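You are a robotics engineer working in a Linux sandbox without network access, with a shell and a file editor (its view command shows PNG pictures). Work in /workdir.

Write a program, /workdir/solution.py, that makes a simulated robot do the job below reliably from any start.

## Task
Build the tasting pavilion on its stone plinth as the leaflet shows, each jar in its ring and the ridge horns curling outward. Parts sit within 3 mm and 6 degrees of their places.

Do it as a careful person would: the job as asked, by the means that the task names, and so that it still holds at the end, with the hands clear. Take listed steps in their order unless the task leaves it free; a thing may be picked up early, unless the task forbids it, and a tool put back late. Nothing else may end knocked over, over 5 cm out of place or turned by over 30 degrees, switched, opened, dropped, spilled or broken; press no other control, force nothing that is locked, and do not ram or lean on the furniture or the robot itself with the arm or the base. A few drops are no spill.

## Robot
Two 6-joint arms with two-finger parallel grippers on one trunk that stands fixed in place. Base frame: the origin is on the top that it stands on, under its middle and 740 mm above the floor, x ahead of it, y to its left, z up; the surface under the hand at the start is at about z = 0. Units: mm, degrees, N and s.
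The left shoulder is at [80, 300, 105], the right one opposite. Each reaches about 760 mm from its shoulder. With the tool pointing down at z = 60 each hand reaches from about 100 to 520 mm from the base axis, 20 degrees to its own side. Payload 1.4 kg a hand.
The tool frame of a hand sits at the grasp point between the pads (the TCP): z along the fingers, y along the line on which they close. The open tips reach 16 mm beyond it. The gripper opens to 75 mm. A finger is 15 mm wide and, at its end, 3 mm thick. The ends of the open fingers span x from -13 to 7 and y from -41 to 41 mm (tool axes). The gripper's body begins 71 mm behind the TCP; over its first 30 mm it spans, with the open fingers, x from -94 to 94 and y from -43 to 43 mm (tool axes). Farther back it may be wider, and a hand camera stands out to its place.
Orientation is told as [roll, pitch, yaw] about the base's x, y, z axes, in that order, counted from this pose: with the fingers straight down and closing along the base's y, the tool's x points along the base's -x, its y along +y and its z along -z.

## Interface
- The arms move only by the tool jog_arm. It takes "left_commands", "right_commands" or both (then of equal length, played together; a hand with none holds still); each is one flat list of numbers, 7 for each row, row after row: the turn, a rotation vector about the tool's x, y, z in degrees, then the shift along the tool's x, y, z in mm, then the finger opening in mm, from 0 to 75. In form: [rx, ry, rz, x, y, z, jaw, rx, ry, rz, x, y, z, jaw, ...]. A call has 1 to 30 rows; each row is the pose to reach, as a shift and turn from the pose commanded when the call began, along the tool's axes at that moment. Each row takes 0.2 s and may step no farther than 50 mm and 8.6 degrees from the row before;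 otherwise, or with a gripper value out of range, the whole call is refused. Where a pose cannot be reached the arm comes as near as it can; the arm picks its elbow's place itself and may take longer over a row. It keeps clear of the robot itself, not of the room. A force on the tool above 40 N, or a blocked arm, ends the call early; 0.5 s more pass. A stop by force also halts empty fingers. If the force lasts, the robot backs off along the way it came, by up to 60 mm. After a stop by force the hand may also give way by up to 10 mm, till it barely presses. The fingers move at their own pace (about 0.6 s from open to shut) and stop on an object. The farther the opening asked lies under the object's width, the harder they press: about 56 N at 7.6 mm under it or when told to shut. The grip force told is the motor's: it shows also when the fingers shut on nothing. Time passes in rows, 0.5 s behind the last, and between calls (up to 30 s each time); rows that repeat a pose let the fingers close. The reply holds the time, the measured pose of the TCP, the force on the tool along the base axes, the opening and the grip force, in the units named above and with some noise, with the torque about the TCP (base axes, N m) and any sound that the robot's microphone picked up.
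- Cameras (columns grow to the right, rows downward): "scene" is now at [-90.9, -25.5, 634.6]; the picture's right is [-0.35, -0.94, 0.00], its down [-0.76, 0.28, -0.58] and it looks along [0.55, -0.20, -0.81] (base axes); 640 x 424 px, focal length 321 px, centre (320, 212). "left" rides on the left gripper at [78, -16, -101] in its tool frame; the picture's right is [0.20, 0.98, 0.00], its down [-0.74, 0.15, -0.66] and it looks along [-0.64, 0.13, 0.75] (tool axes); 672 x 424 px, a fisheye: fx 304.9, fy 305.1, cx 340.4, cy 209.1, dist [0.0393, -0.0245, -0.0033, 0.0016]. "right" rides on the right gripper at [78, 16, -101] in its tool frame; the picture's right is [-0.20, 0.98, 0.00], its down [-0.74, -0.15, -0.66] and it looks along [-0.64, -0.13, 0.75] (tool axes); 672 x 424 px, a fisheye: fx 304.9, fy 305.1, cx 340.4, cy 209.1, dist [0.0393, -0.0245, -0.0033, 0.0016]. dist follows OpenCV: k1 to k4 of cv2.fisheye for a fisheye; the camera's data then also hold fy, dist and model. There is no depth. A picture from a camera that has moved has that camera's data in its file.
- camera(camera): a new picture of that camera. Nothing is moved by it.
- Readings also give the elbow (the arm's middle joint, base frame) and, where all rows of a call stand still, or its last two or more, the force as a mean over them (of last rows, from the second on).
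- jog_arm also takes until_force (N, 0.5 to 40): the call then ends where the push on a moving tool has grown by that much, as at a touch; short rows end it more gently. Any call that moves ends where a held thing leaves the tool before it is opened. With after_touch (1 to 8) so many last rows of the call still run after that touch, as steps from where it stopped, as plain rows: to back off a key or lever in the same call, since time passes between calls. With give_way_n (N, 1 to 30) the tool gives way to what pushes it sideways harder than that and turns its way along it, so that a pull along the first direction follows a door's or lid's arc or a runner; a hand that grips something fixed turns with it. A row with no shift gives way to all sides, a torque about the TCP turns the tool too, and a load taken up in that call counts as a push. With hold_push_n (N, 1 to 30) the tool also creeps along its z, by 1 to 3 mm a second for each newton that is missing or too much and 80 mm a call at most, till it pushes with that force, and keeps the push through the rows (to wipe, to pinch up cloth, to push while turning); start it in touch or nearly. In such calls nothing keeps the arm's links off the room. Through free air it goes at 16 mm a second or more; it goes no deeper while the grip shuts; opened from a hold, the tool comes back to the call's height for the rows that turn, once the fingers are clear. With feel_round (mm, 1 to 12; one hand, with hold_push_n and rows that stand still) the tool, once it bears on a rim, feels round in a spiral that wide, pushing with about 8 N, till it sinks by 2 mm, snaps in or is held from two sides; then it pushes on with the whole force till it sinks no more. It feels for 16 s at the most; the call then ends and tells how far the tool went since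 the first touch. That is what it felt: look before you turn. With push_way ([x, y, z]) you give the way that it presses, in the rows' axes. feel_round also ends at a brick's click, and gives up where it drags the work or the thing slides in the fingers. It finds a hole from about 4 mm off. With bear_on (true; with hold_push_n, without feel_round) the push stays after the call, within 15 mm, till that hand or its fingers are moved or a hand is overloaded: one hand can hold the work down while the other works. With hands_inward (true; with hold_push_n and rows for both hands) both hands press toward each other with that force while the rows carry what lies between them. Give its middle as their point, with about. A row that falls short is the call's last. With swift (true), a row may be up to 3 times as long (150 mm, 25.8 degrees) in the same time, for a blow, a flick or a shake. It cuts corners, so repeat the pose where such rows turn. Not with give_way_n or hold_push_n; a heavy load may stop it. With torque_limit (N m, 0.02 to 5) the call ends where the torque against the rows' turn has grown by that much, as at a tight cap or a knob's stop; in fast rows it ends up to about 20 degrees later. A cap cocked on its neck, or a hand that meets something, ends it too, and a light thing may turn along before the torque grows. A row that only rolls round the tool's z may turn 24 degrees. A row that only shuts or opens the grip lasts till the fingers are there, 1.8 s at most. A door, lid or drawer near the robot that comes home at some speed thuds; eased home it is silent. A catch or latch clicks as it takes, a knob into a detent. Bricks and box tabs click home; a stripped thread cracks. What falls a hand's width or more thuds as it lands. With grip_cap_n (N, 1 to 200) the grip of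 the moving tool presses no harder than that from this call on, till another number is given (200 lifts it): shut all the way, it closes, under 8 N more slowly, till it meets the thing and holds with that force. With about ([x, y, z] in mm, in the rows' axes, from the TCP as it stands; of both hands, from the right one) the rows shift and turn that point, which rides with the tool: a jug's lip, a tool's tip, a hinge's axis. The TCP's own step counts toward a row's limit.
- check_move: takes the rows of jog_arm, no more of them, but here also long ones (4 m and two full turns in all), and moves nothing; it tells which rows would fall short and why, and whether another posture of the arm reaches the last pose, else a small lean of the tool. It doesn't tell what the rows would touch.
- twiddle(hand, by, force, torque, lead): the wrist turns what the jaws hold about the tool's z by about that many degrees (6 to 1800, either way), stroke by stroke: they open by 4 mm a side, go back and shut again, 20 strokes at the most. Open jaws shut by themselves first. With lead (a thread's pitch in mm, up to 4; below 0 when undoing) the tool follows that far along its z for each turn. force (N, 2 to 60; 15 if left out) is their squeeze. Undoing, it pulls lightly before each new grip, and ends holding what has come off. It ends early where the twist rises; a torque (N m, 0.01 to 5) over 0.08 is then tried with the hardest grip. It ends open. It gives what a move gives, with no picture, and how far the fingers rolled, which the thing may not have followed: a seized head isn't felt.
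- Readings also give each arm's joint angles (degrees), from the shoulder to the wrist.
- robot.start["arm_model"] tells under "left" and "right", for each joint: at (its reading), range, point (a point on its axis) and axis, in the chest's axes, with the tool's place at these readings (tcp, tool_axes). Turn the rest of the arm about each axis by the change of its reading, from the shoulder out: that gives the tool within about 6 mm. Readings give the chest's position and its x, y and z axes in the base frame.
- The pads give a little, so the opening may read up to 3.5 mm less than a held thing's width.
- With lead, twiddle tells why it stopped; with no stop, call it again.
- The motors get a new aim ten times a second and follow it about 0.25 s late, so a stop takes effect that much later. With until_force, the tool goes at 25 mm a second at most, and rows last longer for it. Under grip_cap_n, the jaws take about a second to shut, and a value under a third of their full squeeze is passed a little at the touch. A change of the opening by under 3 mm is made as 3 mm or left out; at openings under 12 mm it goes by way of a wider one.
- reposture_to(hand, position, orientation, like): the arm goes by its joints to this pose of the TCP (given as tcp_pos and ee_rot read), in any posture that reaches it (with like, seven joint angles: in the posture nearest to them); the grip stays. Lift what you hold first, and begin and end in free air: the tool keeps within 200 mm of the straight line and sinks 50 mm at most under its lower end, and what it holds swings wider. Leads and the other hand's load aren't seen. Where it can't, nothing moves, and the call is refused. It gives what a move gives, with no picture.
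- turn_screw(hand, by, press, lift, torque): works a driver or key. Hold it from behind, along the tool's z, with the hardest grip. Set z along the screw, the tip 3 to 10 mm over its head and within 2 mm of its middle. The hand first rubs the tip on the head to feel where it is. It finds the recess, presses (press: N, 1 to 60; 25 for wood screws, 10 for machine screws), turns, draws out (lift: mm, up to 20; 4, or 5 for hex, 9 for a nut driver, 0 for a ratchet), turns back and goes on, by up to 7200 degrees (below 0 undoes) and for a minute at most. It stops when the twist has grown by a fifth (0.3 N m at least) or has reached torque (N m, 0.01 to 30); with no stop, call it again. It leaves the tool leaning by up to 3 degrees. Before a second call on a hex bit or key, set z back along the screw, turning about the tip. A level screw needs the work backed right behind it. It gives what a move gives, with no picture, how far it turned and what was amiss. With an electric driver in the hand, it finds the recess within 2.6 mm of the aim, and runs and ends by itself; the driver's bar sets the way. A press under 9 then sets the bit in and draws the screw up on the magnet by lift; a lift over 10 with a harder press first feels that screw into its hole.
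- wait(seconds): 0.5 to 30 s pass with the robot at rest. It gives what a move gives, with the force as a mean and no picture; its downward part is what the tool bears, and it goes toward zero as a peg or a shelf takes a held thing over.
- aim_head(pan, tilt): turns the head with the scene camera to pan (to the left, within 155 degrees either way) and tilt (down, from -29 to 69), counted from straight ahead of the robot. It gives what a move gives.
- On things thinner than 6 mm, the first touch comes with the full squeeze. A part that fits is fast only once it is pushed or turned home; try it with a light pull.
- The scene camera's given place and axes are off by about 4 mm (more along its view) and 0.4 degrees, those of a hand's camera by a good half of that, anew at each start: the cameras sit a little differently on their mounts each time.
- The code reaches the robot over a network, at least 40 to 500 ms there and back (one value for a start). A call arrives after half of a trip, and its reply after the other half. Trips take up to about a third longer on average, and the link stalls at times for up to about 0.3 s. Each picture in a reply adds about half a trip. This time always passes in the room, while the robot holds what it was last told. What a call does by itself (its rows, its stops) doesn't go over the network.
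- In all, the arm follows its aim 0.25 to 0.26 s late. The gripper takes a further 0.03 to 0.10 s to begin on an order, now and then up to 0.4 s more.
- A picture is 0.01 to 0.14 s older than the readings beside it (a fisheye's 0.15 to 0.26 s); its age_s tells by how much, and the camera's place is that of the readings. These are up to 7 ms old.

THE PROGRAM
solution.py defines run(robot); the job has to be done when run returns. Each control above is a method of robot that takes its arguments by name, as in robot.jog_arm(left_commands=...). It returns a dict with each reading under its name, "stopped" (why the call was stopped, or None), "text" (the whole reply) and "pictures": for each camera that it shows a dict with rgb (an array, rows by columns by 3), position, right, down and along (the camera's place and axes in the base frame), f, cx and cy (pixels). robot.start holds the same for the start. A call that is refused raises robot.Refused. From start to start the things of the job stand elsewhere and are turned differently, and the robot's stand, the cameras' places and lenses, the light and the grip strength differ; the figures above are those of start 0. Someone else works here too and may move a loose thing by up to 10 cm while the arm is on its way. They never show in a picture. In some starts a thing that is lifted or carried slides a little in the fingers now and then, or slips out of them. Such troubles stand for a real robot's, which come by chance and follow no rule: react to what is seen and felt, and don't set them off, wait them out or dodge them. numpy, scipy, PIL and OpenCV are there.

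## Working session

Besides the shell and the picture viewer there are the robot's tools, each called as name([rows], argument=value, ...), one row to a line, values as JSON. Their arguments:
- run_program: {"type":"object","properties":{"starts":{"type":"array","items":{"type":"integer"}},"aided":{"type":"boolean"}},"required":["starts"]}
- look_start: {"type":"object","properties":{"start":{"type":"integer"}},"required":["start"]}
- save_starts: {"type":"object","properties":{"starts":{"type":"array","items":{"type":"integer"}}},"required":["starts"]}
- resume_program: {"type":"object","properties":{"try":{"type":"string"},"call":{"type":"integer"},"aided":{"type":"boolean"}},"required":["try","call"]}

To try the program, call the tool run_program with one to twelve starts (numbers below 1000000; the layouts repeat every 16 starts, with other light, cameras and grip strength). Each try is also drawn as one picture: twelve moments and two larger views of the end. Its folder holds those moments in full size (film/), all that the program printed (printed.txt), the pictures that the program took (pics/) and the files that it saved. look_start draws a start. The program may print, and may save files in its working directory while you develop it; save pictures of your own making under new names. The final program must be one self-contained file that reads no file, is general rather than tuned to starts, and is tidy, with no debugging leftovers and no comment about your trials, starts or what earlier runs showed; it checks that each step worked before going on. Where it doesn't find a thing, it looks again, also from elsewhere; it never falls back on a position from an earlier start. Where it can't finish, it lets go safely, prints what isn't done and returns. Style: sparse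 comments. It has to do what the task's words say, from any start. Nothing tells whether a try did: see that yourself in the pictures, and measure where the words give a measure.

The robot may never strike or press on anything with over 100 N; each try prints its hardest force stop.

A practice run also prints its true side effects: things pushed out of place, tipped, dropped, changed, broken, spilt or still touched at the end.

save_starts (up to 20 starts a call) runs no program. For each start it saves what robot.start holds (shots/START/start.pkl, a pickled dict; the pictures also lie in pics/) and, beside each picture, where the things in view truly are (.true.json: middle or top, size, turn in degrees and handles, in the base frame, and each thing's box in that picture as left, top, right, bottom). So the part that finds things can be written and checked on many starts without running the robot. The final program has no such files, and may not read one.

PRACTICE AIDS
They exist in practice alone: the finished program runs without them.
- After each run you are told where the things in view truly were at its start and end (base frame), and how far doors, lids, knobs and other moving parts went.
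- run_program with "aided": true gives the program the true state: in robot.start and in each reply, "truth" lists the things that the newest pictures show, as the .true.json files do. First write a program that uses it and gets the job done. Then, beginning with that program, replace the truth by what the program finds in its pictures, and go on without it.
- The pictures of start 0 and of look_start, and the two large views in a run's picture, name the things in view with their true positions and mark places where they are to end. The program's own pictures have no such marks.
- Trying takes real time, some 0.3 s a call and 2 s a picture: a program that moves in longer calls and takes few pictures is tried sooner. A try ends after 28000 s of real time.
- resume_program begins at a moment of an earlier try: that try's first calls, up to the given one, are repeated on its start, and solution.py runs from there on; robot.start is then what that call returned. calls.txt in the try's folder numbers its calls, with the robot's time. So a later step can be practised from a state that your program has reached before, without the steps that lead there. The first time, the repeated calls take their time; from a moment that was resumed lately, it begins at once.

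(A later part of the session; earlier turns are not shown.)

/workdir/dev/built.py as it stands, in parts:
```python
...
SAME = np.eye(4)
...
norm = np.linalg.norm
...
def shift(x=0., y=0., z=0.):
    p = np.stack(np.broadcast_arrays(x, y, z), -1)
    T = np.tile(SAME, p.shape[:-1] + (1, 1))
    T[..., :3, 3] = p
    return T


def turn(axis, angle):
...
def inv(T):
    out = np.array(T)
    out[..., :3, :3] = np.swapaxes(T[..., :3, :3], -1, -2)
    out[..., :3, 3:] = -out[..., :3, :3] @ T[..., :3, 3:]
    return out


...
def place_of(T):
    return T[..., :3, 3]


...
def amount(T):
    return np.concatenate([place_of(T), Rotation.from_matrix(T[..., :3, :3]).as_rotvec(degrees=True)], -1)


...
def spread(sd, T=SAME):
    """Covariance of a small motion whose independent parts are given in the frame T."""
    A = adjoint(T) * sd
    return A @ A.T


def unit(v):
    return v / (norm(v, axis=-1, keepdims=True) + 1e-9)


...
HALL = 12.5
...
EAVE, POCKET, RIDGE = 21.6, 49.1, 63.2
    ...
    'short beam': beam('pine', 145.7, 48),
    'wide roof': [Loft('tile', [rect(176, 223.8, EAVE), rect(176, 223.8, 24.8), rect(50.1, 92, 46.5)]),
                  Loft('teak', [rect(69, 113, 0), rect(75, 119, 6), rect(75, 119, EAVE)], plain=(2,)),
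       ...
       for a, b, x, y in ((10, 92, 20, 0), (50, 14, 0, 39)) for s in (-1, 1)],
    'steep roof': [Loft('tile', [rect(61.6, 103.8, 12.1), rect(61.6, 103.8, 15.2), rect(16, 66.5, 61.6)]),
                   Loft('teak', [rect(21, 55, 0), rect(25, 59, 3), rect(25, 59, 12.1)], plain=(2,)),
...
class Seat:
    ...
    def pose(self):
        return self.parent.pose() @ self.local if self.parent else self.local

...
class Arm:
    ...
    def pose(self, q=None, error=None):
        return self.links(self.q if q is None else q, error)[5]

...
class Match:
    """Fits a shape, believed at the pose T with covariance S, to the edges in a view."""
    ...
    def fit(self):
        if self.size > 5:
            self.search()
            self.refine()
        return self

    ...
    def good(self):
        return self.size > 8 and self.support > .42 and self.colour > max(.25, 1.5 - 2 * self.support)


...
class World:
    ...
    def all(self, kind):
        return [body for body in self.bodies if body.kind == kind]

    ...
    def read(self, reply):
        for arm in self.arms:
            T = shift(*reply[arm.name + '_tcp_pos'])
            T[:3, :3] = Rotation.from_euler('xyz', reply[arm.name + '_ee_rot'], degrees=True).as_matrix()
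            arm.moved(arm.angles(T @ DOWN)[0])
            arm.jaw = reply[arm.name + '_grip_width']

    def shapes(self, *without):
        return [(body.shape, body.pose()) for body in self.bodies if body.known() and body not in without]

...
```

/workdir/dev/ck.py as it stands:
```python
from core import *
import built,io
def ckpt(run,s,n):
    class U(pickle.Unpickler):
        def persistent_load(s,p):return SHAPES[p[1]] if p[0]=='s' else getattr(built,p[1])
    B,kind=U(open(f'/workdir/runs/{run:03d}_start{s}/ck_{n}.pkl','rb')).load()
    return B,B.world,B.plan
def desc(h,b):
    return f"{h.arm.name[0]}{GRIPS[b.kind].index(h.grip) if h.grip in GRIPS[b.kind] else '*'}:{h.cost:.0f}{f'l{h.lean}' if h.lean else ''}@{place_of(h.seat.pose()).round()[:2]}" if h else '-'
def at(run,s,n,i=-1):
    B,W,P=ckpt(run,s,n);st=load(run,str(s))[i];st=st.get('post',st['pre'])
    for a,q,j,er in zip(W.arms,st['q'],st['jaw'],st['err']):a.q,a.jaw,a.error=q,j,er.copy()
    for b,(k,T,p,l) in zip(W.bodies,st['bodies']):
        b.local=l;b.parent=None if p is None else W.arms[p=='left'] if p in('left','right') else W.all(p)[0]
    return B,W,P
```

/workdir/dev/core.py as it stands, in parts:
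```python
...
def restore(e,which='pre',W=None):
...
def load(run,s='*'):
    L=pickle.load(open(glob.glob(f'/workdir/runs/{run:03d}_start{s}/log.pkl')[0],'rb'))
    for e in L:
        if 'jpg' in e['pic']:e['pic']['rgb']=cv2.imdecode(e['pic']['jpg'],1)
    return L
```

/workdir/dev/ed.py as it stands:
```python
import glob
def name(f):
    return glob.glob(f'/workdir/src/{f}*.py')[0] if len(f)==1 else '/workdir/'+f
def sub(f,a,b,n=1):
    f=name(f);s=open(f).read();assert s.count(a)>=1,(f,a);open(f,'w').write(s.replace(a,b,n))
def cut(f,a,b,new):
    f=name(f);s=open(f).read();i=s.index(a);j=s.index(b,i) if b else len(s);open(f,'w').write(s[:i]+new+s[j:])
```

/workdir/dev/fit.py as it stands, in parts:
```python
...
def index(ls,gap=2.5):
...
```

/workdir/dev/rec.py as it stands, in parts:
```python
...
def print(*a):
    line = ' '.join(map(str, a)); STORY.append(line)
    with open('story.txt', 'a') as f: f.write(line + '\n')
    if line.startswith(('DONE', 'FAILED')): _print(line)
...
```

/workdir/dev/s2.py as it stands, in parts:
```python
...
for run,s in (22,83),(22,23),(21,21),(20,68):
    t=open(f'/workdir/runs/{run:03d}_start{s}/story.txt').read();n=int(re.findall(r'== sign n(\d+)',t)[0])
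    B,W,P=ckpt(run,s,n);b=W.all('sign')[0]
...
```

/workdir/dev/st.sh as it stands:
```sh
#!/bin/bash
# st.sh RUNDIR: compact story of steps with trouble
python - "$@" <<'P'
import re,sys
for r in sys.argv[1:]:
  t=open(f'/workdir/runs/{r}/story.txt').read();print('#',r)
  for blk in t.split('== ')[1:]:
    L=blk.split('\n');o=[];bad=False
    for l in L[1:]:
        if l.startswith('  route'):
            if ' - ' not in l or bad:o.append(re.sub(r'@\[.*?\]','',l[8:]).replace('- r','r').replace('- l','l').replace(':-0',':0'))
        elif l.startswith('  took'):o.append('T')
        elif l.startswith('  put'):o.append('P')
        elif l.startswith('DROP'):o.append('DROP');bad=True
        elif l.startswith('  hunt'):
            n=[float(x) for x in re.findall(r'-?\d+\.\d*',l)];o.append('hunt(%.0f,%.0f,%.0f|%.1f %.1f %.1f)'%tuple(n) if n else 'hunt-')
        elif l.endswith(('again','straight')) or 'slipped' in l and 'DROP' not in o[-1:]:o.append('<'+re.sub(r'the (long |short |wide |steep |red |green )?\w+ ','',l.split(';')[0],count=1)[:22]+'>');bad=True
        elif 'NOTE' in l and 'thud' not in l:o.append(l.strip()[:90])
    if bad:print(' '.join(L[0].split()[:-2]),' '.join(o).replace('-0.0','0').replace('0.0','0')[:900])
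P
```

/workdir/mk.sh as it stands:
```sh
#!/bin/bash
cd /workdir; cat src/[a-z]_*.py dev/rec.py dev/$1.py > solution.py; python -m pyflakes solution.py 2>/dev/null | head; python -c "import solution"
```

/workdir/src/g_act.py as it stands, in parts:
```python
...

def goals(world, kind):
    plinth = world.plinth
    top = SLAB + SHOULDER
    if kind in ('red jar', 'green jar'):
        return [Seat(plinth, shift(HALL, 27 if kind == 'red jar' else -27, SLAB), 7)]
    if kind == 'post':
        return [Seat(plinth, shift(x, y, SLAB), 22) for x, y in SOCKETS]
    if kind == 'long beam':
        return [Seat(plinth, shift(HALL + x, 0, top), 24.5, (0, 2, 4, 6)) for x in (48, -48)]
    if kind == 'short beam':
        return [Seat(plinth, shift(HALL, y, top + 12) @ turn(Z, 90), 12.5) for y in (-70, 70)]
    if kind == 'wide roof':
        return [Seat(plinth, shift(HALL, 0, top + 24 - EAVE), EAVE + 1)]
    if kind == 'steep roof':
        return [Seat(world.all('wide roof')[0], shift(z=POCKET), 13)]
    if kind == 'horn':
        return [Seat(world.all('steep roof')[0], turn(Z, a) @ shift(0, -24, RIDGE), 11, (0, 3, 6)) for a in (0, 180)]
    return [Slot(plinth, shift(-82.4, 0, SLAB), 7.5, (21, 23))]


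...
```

View /workdir/runs/025_start37/film.png

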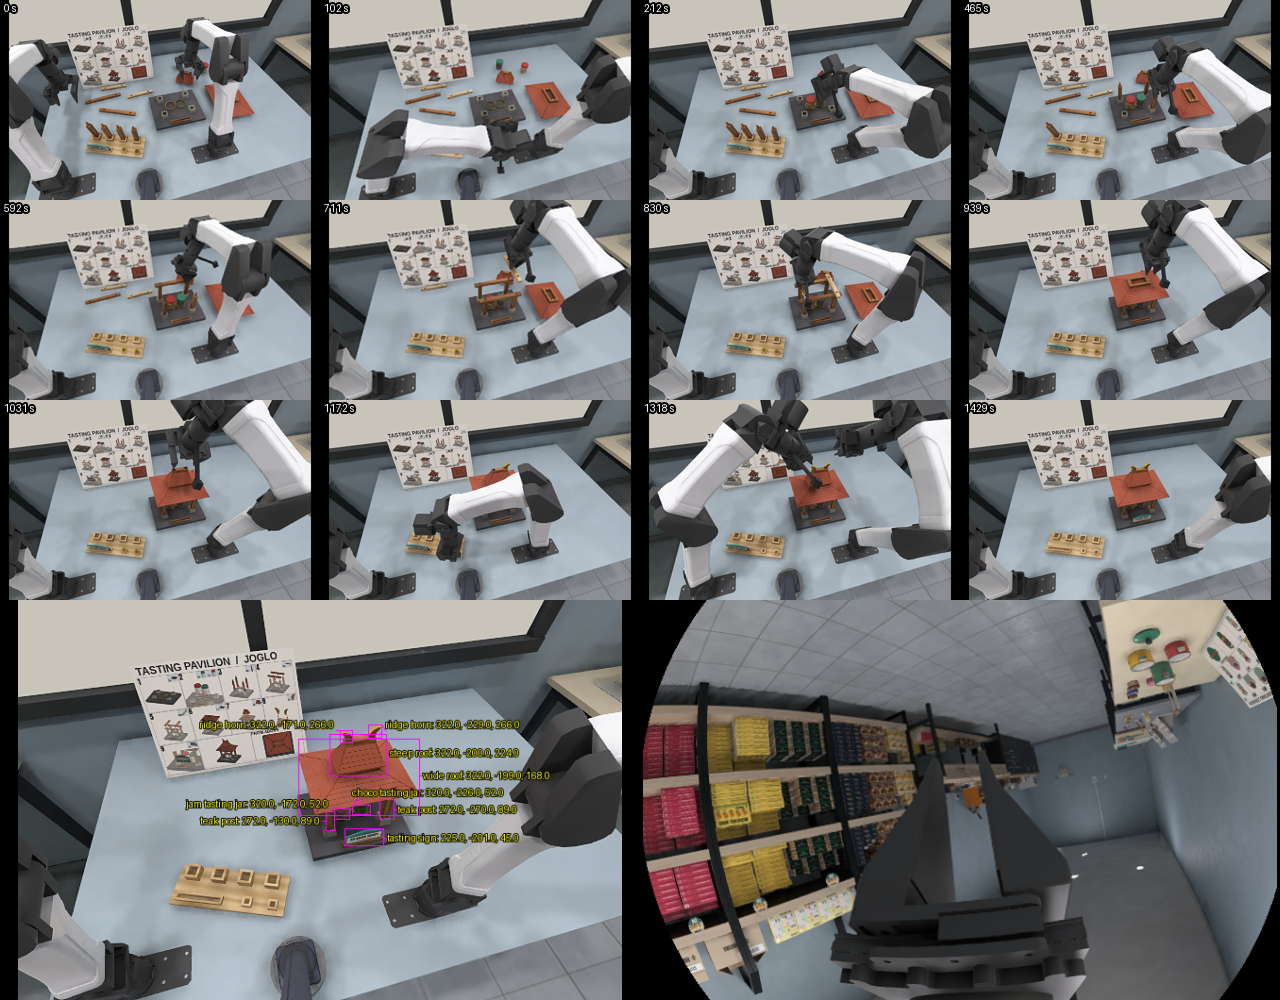

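```bash
cd /workdir/dev && cat > r2.py <<'E'
from ck import *
import glob,re
for s in sys.argv[2:]:
    run=int(sys.argv[1]);L=load(run,s);t=open(f'/workdir/runs/{run:03d}_start{s}/story.txt').read()
    t=t[t.index('== wide'):];o=[]
    for l in t.split('\n'):
        if l.startswith('  put') or 'again' in l:o.append('\n   ['+l.strip()[:12]+']')
        if not l.startswith('    look'):continue
        j=int(l.split()[1])
        if [b for b in L[j]['post']['bodies'] if b[0]=='wide roof'][0][2]!='plinth':continue
        W,v=restore(L[j],'post');b=W.all('wide roof')[0];pl=W.plinth
        S=spread(np.array([1.5,1.5,.3,.1,.1,.6]),SAME)
        m=Match(v,b.shape,b.pose(),S,v.blockers+W.shapes(b)).fit();p=Match(v,pl.shape,pl.pose(),S,v.blockers+W.shapes(pl)).fit()
        if m.size<50 or p.size<40 or not m.good() or not p.good():continue
        d=place_of(inv(p.pose()@shift(HALL))@m.pose());o.append('%s%.1f,%.1f'%(L[j]['cam'][0],*d[:2]))
    print(run,s,*o)
E
python r2.py 25 37 38 99
```

```text
25 37 
   [put wide roo] s1.2,0.2 s1.2,0.2 r1.5,0.1 r0.9,-0.1 r1.1,-0.4 
   [put steep ro] s1.2,0.1 s1.3,0.1 
   [put steep ro] s1.3,0.2 s1.3,0.3 s1.2,0.1 
   [the horn did] s1.4,0.5 
   [put horn [ 0] s1.4,0.7 s1.3,0.7 r1.5,0.8 
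   [put horn [-0] l1.8,0.6 s1.3,0.6 
   [put horn [ 0] s1.3,0.4 s1.3,0.4 l1.2,0.7 
   [put sign [-0] l1.6,0.8 r1.0,0.7 s1.1,0.4
25 38 
   [put wide roo] s0.9,-0.4 s0.9,-0.3 s0.7,-0.2 
   [put steep ro] s0.6,-0.1 s0.6,-0.1 l1.1,0.4 s0.7,-0.4 
   [put horn [-0] s0.7,-0.3 r0.7,-0.0 r0.5,-0.2 r1.0,0.3 
   [put horn [ 0] s0.6,-0.2 s0.6,-0.1 
   [put horn [-0] s0.9,0.0 s0.8,0.0 l1.5,-0.1 s0.8,0.3 
   [put horn [-0] s0.8,0.2 l0.8,-0.0 l0.8,-0.0 s0.8,-0.0 l1.0,0.0 l1.2,0.1 l0.5,-0.1 
   [put horn [-0] s0.9,-0.1 r0.9,-0.1 r1.2,0.5 r0.8,0.6 s0.8,-0.0 
   [put horn [-0] s0.8,-0.2 s0.8,-0.2 r0.8,-0.3 s0.9,-0.3 l-1.1,1.3 r0.1,0.2 
   [put sign [ 0] s0.8,-0.3 r0.9,-0.5 s0.7,-0.1
25 99 
   [put wide roo] s0.8,0.3 s0.8,0.4 s0.6,0.7 
   [put steep ro] s0.7,0.7 s0.6,0.6 l1.2,-0.5 l1.3,0.3 l1.8,0.0 
   [put horn [ 0] s0.7,0.5 
   [stopped in r] s0.7,0.6 r1.2,0.1 r1.4,-1.1 s0.7,0.5 s0.7,0.5 s0.8,0.7 
   [put horn [ 0] s0.6,0.1 s0.6,0.1 l2.3,-1.3 s0.7,0.6 l1.0,-0.2 
   [put horn [-0] s0.7,0.5 r1.1,-0.1 r0.2,-1.0 
   [put horn [ 0] s0.7,0.5 s1.2,0.8 l0.8,0.3 
   [put horn [ 0] s1.0,0.9 s1.0,0.8 
   [put sign [ 0] s0.6,0.6 l1.2,-0.2 l1.8,0.1 s0.2,0.6 l1.3,0.1 l1.5,0.2 l1.4,-0.0 
   [put sign [-0] s0.4,0.5 l1.0,-0.9 s0.5,0.5
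```

```bash
cd /workdir/dev && cat > r3.py <<'E'
from ck import *
import glob,re
for d in sorted(glob.glob('/workdir/runs/'+sys.argv[1])):
    run,s=int(d.split('/')[-1][:3]),d.split('start')[1]
    L=load(run,s);t=open(d+'/story.txt').read();o=[]
    for kind in 'wide roof','steep roof':
        blk=[b for b in t.split('== ')[1:] if b.startswith(kind)][-1]
        js=[int(x) for x in re.findall(r'look (\d+)',blk[:blk.rindex('  release')])]
        for j in js[-2:]+[len(L)-1]:
            bs=L[j]['post']['bodies'];pl=bs[0][1]@shift(HALL);T=inv(pl)@[b[1] for b in bs if b[0]==kind][0]
            o.append('%5.1f %5.1f'%tuple(T[:2,3])+(' t%4.1f %4.1f;'%tuple(np.degrees(T[:2,2])) if j!=len(L)-1 else ' ||'))
    print(run,s,*o)
E
python r3.py '02[25]*'
```

```text
22 23   0.1  -0.8 t-0.1  0.3;   1.0   0.9 t-0.6 -0.1;   0.2   0.1 ||  -1.1   0.2 t 0.7 -0.2;  -0.4  -0.2 t-0.0 -0.0;  -0.1  -0.2 ||
22 25   1.3   3.1 t 0.1  0.1;   0.9   0.5 t-0.0 -0.2;   0.8   1.2 ||  -2.3   2.0 t 0.2  0.4;   0.2   1.7 t 0.1  0.0;   0.6   1.6 ||
22 26  -0.9   1.2 t-0.1 -0.1;   0.8  -0.2 t-0.4 -0.1;   0.7  -0.3 ||   1.6  -0.7 t-0.4 -0.2;   0.7  -1.0 t-0.3 -0.2;   0.8  -0.2 ||
22 28  -1.4   0.7 t 0.1  0.1;  -0.7   0.8 t-0.2 -0.2;   0.3  -0.3 ||  -2.6  -0.3 t 0.1  0.1;  -1.0  -0.0 t 0.0  0.1;   0.0  -0.1 ||
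22 29   0.0   0.8 t 0.3  0.1;   0.9   0.7 t-0.5  0.0;   0.7  -0.3 ||  -1.9   0.1 t 0.7 -0.1;   0.8  -0.0 t-0.4 -0.1;   0.9   0.2 ||
22 83   1.3   0.7 t-0.0  0.3;   1.4   0.7 t-0.4  0.1;   0.3  -0.9 ||  -0.9  -0.1 t 0.4 -0.3;   0.7  -0.9 t-0.1 -0.0;   1.3  -1.1 ||
25 30  -0.5   0.9 t-0.0  0.2;   1.2   0.4 t-0.4 -0.2;   1.1  -0.5 ||  -2.0  -1.7 t 0.4  0.1;   0.9  -0.4 t-0.1 -0.1;   1.3  -0.6 ||
25 32   0.6  -1.3 t-0.1  0.2;   1.0   1.3 t-0.5 -0.1;   0.6  -0.1 ||  -1.0   1.5 t 0.1 -0.2;   1.0   0.5 t-0.2 -0.1;   0.7   0.2 ||
25 33   0.4   0.0 t-0.0  0.1;   0.9   1.2 t-0.8 -0.4;   0.7   0.5 ||   0.4   0.7 t-0.1 -0.2;   0.9   0.9 t 0.1 -0.1;   1.2   0.7 ||
25 37  -2.3  -0.4 t 0.3  0.2;   1.2   0.7 t-0.2 -0.4;   1.5   0.5 ||   1.8  -0.0 t-0.1  0.1;   1.6   0.3 t-0.1 -0.2;   1.9   0.4 ||
25 38  -0.4  -0.3 t 0.0  0.1;   1.4   0.8 t-0.2 -0.3;   0.9   0.0 ||  -1.2  -1.3 t 0.5  0.4;   0.3   0.4 t-0.2  0.2;   1.4   0.4 ||
25 99  -2.0   1.6 t 0.2  0.1;   1.7   1.6 t-0.7 -0.1;   1.0   0.2 ||  -1.0   1.8 t 0.4 -0.3;   1.8   0.6 t-0.5  0.1;   1.4   0.4 ||
```

```bash
cd /workdir/dev && python - <<'E'
from ed import *
sub('g','''
def goals(world, kind):''','''
CREEP = .8  # The soft arm slides forward by this much as it sets the heavy roof down.


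def goals(world, kind):''')
sub('g','shift(HALL, 0, top + 24 - EAVE)','shift(HALL - CREEP, 0, top + 24 - EAVE)')
E
cd ..; head -12 src/g_act.py; ./mk.sh full; rm -rf runs/01[0-8]*/pics; df -h /workdir | tail -1
```

```text
# ---------------------------------------------------------------- moving

CREEP = .8  # The soft arm slides forward by this much as it sets the heavy roof down.


def goals(world, kind):
    plinth = world.plinth
    top = SLAB + SHOULDER
    if kind in ('red jar', 'green jar'):
        return [Seat(plinth, shift(HALL, 27 if kind == 'red jar' else -27, SLAB), 7)]
    if kind == 'post':
        return [Seat(plinth, shift(x, y, SLAB), 22) for x, y in SOCKETS]
/dev/vda        252G  4.5G   77G   6% /
```

run_program(starts=[39,40,42,44,45,47])

```text
start 39: the program ran to its end; ended at 1369 s after 666 calls; force stops 0; side effects: none; picture: runs/026_start39/film.png
truly, at the start (base frame, mm): teak post middle [307.0, 142.0, 79.0], turned -89.0 degrees; teak post middle [308.0, 82.0, 79.0], turned -89.0 degrees; teak post middle [309.0, 22.0, 79.0], turned -89.0 degrees; teak post middle [310.0, -38.0, 79.0], turned -89.0 degrees; jam tasting jar middle [550.0, -585.0, 32.0], turned 60.0 degrees; choco tasting jar middle [393.0, -639.0, 32.0], turned 21.0 degrees; long beam middle [364.0, -5.0, 6.0], turned -86.0 degrees; long beam middle [423.0, -21.0, 6.0], turned -89.0 degrees; short beam middle [473.0, -45.0, 6.0], turned -101.0 degrees; short beam middle [524.0, 9.0, 6.0], turned 89.0 degrees; wide roof middle [234.0, -629.0, 31.0], turned 0.0 degrees; steep roof middle [546.0, -342.0, 37.0], turned 36.0 degrees; ridge horn middle [260.0, 0.0, 27.0], turned -89.0 degrees; ridge horn middle [261.0, -55.0, 27.0], turned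 -89.0 degrees; tasting sign middle [254.0, 110.0, 35.0], turned -89.0 degrees; stone plinth middle [307.0, -300.0, 21.0], turned -90.0 degrees
truly, at the end (base frame, mm): teak post middle [272.0, -230.0, 89.0], turned -180.0 degrees; teak post middle [272.0, -370.0, 89.0], turned 90.0 degrees; teak post middle [368.0, -230.0, 89.0], turned 180.0 degrees; teak post middle [368.0, -370.0, 89.0], turned -90.0 degrees; jam tasting jar middle [321.0, -273.0, 52.0], turned 76.0 degrees; choco tasting jar middle [321.0, -327.0, 52.0], turned 9.0 degrees; long beam middle [272.0, -299.0, 141.0], turned 90.0 degrees; short beam middle [320.0, -370.0, 153.0], turned -180.0 degrees; wide roof middle [320.0, -301.0, 168.0], turned 90.0 degrees; steep roof middle [320.0, -300.0, 224.0], turned 90.0 degrees; ridge horn middle [320.0, -330.0, 266.0], turned -85.0 degrees; ridge horn middle [320.0, -270.0, 266.0], turned 90.0 degrees; tasting sign middle [226.0, -301.0, 45.0], turned -90.0 degrees
DONE 666 1369.1 1348 ['The pavilion is built.']

start 40: the program ran to its end; ended at 1351 s after 707 calls; force stops 0; side effects: none; picture: runs/026_start40/film.png
truly, at the start (base frame, mm): teak post middle [312.0, 166.0, 79.0], turned -118.0 degrees; teak post middle [284.0, 112.0, 79.0], turned -118.0 degrees; teak post middle [256.0, 59.0, 79.0], turned -118.0 degrees; teak post middle [228.0, 6.0, 79.0], turned -118.0 degrees; jam tasting jar middle [526.0, -448.0, 32.0], turned 156.0 degrees; choco tasting jar middle [428.0, -531.0, 32.0], turned -72.0 degrees; long beam middle [320.0, 299.0, 6.0], turned 19.0 degrees; long beam middle [379.0, 89.0, 6.0], turned 88.0 degrees; short beam middle [443.0, 52.0, 6.0], turned -106.0 degrees; short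 beam middle [507.0, 117.0, 6.0], turned -95.0 degrees; wide roof middle [256.0, -515.0, 31.0], turned 76.0 degrees; steep roof middle [610.0, -340.0, 37.0], turned 168.0 degrees; ridge horn middle [202.0, 65.0, 27.0], turned -118.0 degrees; ridge horn middle [177.0, 16.0, 27.0], turned -118.0 degrees; tasting sign middle [251.0, 164.0, 35.0], turned -118.0 degrees; stone plinth middle [307.0, -200.0, 21.0], turned -90.0 degrees
truly, at the end (base frame, mm): teak post middle [272.0, -130.0, 89.0], turned 180.0 degrees; teak post middle [272.0, -270.0, 89.0], turned -180.0 degrees; teak post middle [368.0, -130.0, 89.0], turned -180.0 degrees; teak post middle [368.0, -270.0, 89.0], turned -180.0 degrees; jam tasting jar middle [321.0, -173.0, 52.0], turned -157.0 degrees; choco tasting jar middle [320.0, -227.0, 52.0], turned 1.0 degrees; long beam middle [272.0, -200.0, 141.0], turned -90.0 degrees; long beam middle [368.0, -199.0, 141.0], turned 90.0 degrees; wide roof middle [320.0, -200.0, 168.0], turned 90.0 degrees; steep roof middle [320.0, -200.0, 224.0], turned 90.0 degrees; ridge horn middle [320.0, -229.0, 266.0], turned -90.0 degrees; ridge horn middle [320.0, -170.0, 266.0], turned 90.0 degrees; tasting sign middle [225.0, -199.0, 45.0], turned -90.0 degrees
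DONE 707 1351.3 1350 ['The pavilion is built.']

start 42: the program ran to its end; ended at 1562 s after 769 calls; force stops 0; side effects: none; picture: runs/026_start42/film.png
truly, at the start (base frame, mm): teak post middle [290.0, 265.0, 79.0], turned -92.0 degrees; teak post middle [287.0, 205.0, 79.0], turned -92.0 degrees; teak post middle [285.0, 145.0, 79.0], turned -92.0 degrees; teak post middle [283.0, 85.0, 79.0], turned -92.0 degrees; jam tasting jar middle [469.0, -354.0, 32.0], turned 39.0 degrees; choco tasting jar middle [602.0, -529.0, 32.0], turned -80.0 degrees; long beam middle [350.0, 228.0, 6.0], turned -92.0 degrees; long beam middle [408.0, 194.0, 6.0], turned 94.0 degrees; short beam middle [454.0, 159.0, 6.0], turned -92.0 degrees; short beam middle [516.0, 66.0, 6.0], turned 105.0 degrees; wide roof middle [268.0, -465.0, 31.0], turned -3.0 degrees; steep roof middle [521.0, -248.0, 37.0], turned -109.0 degrees; ridge horn middle [235.0, 126.0, 27.0], turned -92.0 degrees; ridge horn middle [233.0, 71.0, 27.0], turned -92.0 degrees; tasting sign middle [236.0, 236.0, 35.0], turned -92.0 degrees; stone plinth middle [307.0, -150.0, 21.0], turned -90.0 degrees
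truly, at the end (base frame, mm): teak post middle [272.0, -80.0, 89.0], turned 180.0 degrees; teak post middle [272.0, -220.0, 89.0], turned 180.0 degrees; teak post middle [368.0, -80.0, 89.0], turned 180.0 degrees; teak post middle [368.0, -220.0, 89.0], turned 180.0 degrees; jam tasting jar middle [320.0, -122.0, 52.0], turned 82.0 degrees; choco tasting jar middle [321.0, -177.0, 52.0], turned -20.0 degrees; long beam middle [272.0, -150.0, 141.0], turned 90.0 degrees; short beam middle [320.0, -80.0, 153.0], turned 0.0 degrees; short beam middle [321.0, -220.0, 153.0], turned 0.0 degrees; wide roof middle [320.0, -150.0, 168.0], turned 90.0 degrees; steep roof middle [320.0, -149.0, 224.0], turned -90.0 degrees; ridge horn middle [320.0, -178.0, 266.0], turned -91.0 degrees; ridge horn middle [320.0, -120.0, 266.0], turned 89.0 degrees; tasting sign middle [225.0, -151.0, 45.0], turned -90.0 degrees
DONE 769 1561.5 1495 ['The pavilion is built.']

start 44: the program ran to its end; ended at 1567 s after 756 calls; force stops 0; side effects: none; picture: runs/026_start44/film.png
truly, at the start (base frame, mm): teak post middle [257.0, 164.0, 79.0], turned -103.0 degrees; teak post middle [244.0, 106.0, 79.0], turned -103.0 degrees; teak post middle [231.0, 47.0, 79.0], turned -103.0 degrees; teak post middle [217.0, -12.0, 79.0], turned -103.0 degrees; jam tasting jar middle [400.0, -442.0, 32.0], turned 27.0 degrees; choco tasting jar middle [493.0, -413.0, 32.0], turned -129.0 degrees; long beam middle [421.0, 53.0, 6.0], turned -93.0 degrees; long beam middle [323.0, 283.0, 6.0], turned 157.0 degrees; short beam middle [542.0, 63.0, 6.0], turned -90.0 degrees; short beam middle [493.0, 130.0, 6.0], turned -90.0 degrees; wide roof middle [188.0, -603.0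, 31.0], turned -65.0 degrees; steep roof middle [535.0, -305.0, 37.0], turned 56.0 degrees; ridge horn middle [177.0, 38.0, 27.0], turned -103.0 degrees; ridge horn middle [165.0, -16.0, 27.0], turned -103.0 degrees; tasting sign middle [199.0, 146.0, 35.0], turned -103.0 degrees; stone plinth middle [307.0, -200.0, 21.0], turned -90.0 degrees
truly, at the end (base frame, mm): teak post middle [272.0, -130.0, 89.0], turned 180.0 degrees; teak post middle [272.0, -270.0, 89.0], turned -180.0 degrees; jam tasting jar middle [320.0, -172.0, 52.0], turned 72.0 degrees; choco tasting jar middle [320.0, -226.0, 52.0], turned -53.0 degrees; wide roof middle [320.0, -200.0, 168.0], turned 90.0 degrees; steep roof middle [320.0, -200.0, 224.0], turned 90.0 degrees; ridge horn middle [321.0, -229.0, 266.0], turned -91.0 degrees; ridge horn middle [320.0, -170.0, 266.0], turned 90.0 degrees; tasting sign middle [225.0, -200.0, 45.0], turned -90.0 degrees
DONE 756 1566.7 1456 ['The pavilion is built.']

start 45: the program ran to its end; ended at 1484 s after 697 calls; force stops 0; side effects: none; picture: runs/026_start45/film.png
truly, at the start (base frame, mm): teak post middle [285.0, 125.0, 79.0], turned -91.0 degrees; teak post middle [285.0, 65.0, 79.0], turned -91.0 degrees; teak post middle [284.0, 5.0, 79.0], turned -91.0 degrees; teak post middle [283.0, -55.0, 79.0], turned -91.0 degrees; jam tasting jar middle [482.0, -523.0, 32.0], turned 82.0 degrees; choco tasting jar middle [620.0, -355.0, 32.0], turned 72.0 degrees; long beam middle [347.0, -3.0, 6.0], turned -92.0 degrees; long beam middle [145.0, 43.0, 6.0], turned -115.0 degrees; short beam middle [434.0, 48.0, 6.0], turned 128.0 degrees; short beam middle [488.0, -113.0, 6.0], turned -102.0 degrees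; wide roof middle [208.0, -578.0, 31.0], turned 1.0 degrees; steep roof middle [572.0, -669.0, 37.0], turned -100.0 degrees; ridge horn middle [234.0, -15.0, 27.0], turned -91.0 degrees; ridge horn middle [233.0, -70.0, 27.0], turned -91.0 degrees; tasting sign middle [232.0, 96.0, 35.0], turned -91.0 degrees; stone plinth middle [307.0, -300.0, 21.0], turned -90.0 degrees
truly, at the end (base frame, mm): teak post middle [272.0, -230.0, 89.0], turned 180.0 degrees; teak post middle [272.0, -370.0, 89.0], turned 180.0 degrees; teak post middle [368.0, -230.0, 89.0], turned -180.0 degrees; jam tasting jar middle [320.0, -272.0, 52.0], turned 117.0 degrees; choco tasting jar middle [320.0, -326.0, 52.0], turned 88.0 degrees; long beam middle [272.0, -300.0, 141.0], turned 90.0 degrees; long beam middle [368.0, -300.0, 141.0], turned 90.0 degrees; wide roof middle [321.0, -300.0, 168.0], turned 90.0 degrees; steep roof middle [321.0, -300.0, 224.0], turned -89.0 degrees; ridge horn middle [320.0, -271.0, 266.0], turned 95.0 degrees; ridge horn middle [321.0, -330.0, 266.0], turned -90.0 degrees; tasting sign middle [226.0, -299.0, 45.0], turned -90.0 degrees
DONE 697 1483.8 1486 ['The pavilion is built.']

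start 47: the program ran to its end; ended at 1589 s after 815 calls; force stops 0; side effects: none; picture: runs/026_start47/film.png
truly, at the start (base frame, mm): teak post middle [356.0, 232.0, 79.0], turned -98.0 degrees; teak post middle [347.0, 172.0, 79.0], turned -98.0 degrees; teak post middle [339.0, 113.0, 79.0], turned -98.0 degrees; teak post middle [330.0, 54.0, 79.0], turned -98.0 degrees; jam tasting jar middle [498.0, -353.0, 32.0], turned 26.0 degrees; choco tasting jar middle [486.0, -547.0, 32.0], turned 5.0 degrees; long beam middle [110.0, 59.0, 6.0], turned 92.0 degrees; long beam middle [507.0, 255.0, 6.0], turned 81.0 degrees; short beam middle [431.0, 19.0, 6.0], turned -71.0 degrees; short beam middle [520.0, -52.0, 6.0], turned -110.0 degrees; wide roof middle [244.0, -476.0, 31.0], turned -164.0 degrees; steep roof middle [517.0, -209.0, 37.0], turned -179.0 degrees; ridge horn middle [286.0, 100.0, 27.0], turned -98.0 degrees; ridge horn middle [278.0, 46.0, 27.0], turned -98.0 degrees; tasting sign middle [299.0, 210.0, 35.0], turned -98.0 degrees; stone plinth middle [307.0, -200.0, 21.0], turned -90.0 degrees
truly, at the end (base frame, mm): teak post middle [272.0, -270.0, 89.0], turned 180.0 degrees; teak post middle [272.0, -130.0, 89.0], turned -179.0 degrees; teak post middle [368.0, -130.0, 89.0], turned 180.0 degrees; teak post middle [368.0, -270.0, 89.0], turned -180.0 degrees; jam tasting jar middle [320.0, -173.0, 52.0], turned 58.0 degrees; choco tasting jar middle [320.0, -226.0, 52.0], turned 82.0 degrees; long beam middle [272.0, -200.0, 141.0], turned -90.0 degrees; short beam middle [320.0, -270.0, 153.0], turned 180.0 degrees; short beam middle [320.0, -129.0, 153.0], turned -180.0 degrees; wide roof middle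 [320.0, -199.0, 168.0], turned -90.0 degrees; steep roof middle [321.0, -200.0, 224.0], turned 90.0 degrees; ridge horn middle [320.0, -229.0, 266.0], turned -92.0 degrees; ridge horn middle [320.0, -170.0, 266.0], turned 90.0 degrees; tasting sign middle [225.0, -200.0, 45.0], turned -90.0 degrees
DONE 815 1588.8 1587 ['The pavilion is built.']
```

```bash
cd /workdir/dev && ./st.sh 026_start{39,40,42,44,45,47}; cat > h3.py <<'E'
from ck import *
import glob,re
for s in sys.argv[2:]:
    run=int(sys.argv[1]);L=load(run,s);t=open(f'/workdir/runs/{run:03d}_start{s}/story.txt').read()
    t=t[t.index('== horn'):];print('#',s)
    for l in t.split('\n'):
        if l.startswith(('  trued',)) or 'again' in l or 'askew' in l:print(l)
        if not l.startswith('    look'):continue
        j=int(l.split()[1]);o=[]
        for n in 0,1:
            if [b for b in L[j]['post']['bodies'] if b[0]=='horn'][n][2]!='steep roof':continue
            W,v=restore(L[j],'post');b=W.all('horn')[n];R=W.all('steep roof')[0].pose()
            T=min((R@turn(Z,a)@shift(0,-24,RIDGE) for a in (0,180)),key=lambda T:norm(place_of(T)-place_of(b.pose())))
            S=spread(np.array([.8,.8,.6,.8,.8,4]),SAME)
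            mt=Match(v,b.shape,T,S,v.blockers+W.shapes(b)).fit()
            if mt.size<12 or not v.fisheye:continue
            sd=np.sqrt(np.linalg.inv(np.linalg.inv(S)+mt.information)[5,5]);e=place_of(inv(T)@v.pose)-(0,0,22)
            if sd<2.2:o.append('h%d %s %.0f %.2f%s %.1f±%.1f d%.0f %s est%s'%(n,L[j]['cam'][0],mt.size,mt.support,'g' if mt.good() else '-',mt.move[5],sd,norm(e),(unit(e)*10).round().astype(int),amount(inv(T)@b.pose())[[0,4,5]].round(1)))
        if o:print(j,' | '.join(o))
E
python h3.py 26 39 45
```

```text
# 026_start39
# 026_start40
horn n512 r9:7 r9:3 T <did not go in> r*:3 <did not go in> r*:5 P
# 026_start42
horn n571 r10:4 r10:3 T <did not go in> r*:2 P
# 026_start44
green jar n78 r2:-1 r2:0 T <did not go in> r*:2 P
# 026_start45
# 026_start47
short beam n361 r20:2 r20:0 T <did not go in> r*:2 <did not go in> r*:4 <does not lie in the fi> r*:5 P r19:0 r19:2 T r*:1 P
horn n621 r10:4 r10:3 T <did not go in> r*:2 P
# 39
184 h1 r 41 0.74g 0.5±1.4 d178 [-10  -2   2] est[-0.3  0.6  0.3]
185 h1 r 39 0.69g 7.8±1.5 d206 [-8 -5  3] est[-0.3  0.5  2.8]
  trued horn [-0.35 -0.24 -0.09  0.32  0.46  2.82]
204 h1 r 46 0.77g 4.9±0.7 d146 [-6  8  1] est[-0.2  0.5  4.2]
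205 h1 r 50 0.76g 5.3±0.9 d149 [-9  4  2] est[-0.2  0.4  4.6]
207 h1 r 50 0.76g 5.2±0.9 d149 [-9  4  1] est[-0.1  0.3  4.8]
209 h1 r 45 0.74g 5.5±0.9 d149 [-9  4  0] est[-0.   0.2  5.2]
210 h1 r 44 0.76g 5.1±1.2 d195 [-9  4  1] est[-0.   0.1  5.3]
211 h0 r 39 0.70g -1.6±1.3 d203 [ 8 -5  3] est[ 0.1 -0.  -1.2] | h1 r 31 0.74g 5.6±1.3 d232 [-7  7  3] est[0.  0.1 5.4]
  trued horn [ 0.14 -0.19  0.03  0.22 -0.01 -1.24]
218 h0 l 26 0.75g 0.9±1.2 d241 [ 6 -5 -6] est[-0.1 -0.2 -0.5] | h1 l 15 0.76g 2.6±1.6 d266 [-6  6 -5] est[-0.   0.1  5.3]
223 h0 l 23 0.77g 0.2±1.2 d266 [ 5 -6 -7] est[-0.  -0.2 -0.3]
  trued sign [ 0.39 -0.23  0.03  0.22  0.04  0.08]
225 h0 l 29 0.78g -0.3±1.6 d220 [ 9 -4 -3] est[-0.  -0.2 -0.2] | h1 l 26 0.70g 2.8±1.6 d241 [-8  5 -2] est[-0.1  0.1  5.3]
227 h1 r 37 0.76g 5.5±1.5 d214 [-9  3  1] est[-0.   0.1  5.4]
# 45
193 h0 r 38 0.75g -4.8±1.8 d184 [-10   0   2] est[-0.1  0.5 -3.7]
194 h0 r 44 0.75g -1.0±1.1 d200 [-7  6  3] est[ 0.9 -1.6 -1.5]
  trued horn [ 0.87  0.57  0.14 -1.41 -1.58 -1.54]
213 h0 r 44 0.75g -1.4±1.0 d184 [-7  7  3] est[ 0.7 -1.7 -1.5]
214 h0 r 48 0.69g -0.2±1.1 d156 [-9  3  2] est[ 1.6 -1.2 -1.2]
216 h0 r 49 0.73g -0.1±1.1 d153 [-9  4  2] est[ 1.3 -0.5 -1. ]
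218 h0 r 44 0.71g 0.1±1.1 d150 [-9  4  1] est[ 0.9 -0.6 -0.6]
219 h0 r 44 0.74g 0.9±1.3 d199 [-9  4  2] est[ 0.8 -0.4 -0.5]
220 h0 r 42 0.72g -3.4±1.3 d192 [-9 -3  4] est[ 0.9 -0.3 -0.9] | h1 r 42 0.74g 4.6±1.3 d210 [8 5 4] est[ 0.3 -0.2  3.5]
  trued horn [ 0.26  0.16  0.02  0.61 -0.19  3.53]
227 h0 l 16 0.75g -1.7±1.6 d264 [-6  7 -5] est[ 0.8 -0.3 -1. ] | h1 l 27 0.79g 5.4±1.1 d235 [ 6 -5 -5] est[ 0.3 -0.2  4.7]
232 h1 l 23 0.78g 4.7±1.2 d264 [ 5 -6 -7] est[ 0.3 -0.3  4.8]
  trued sign [ 0.37 -0.02 -0.08  0.1   0.27 -0.09]
234 h1 l 30 0.72g 5.2±0.9 d201 [ -1 -10  -2] est[ 0.3 -0.3  5. ]
236 h0 r 23 0.63g -3.4±1.8 d207 [-10   2   2] est[ 0.7 -0.5 -1.2] | h1 r 35 0.73g 7.8±2.0 d205 [10  1  2] est[ 0.4 -0.7  5.3]
```

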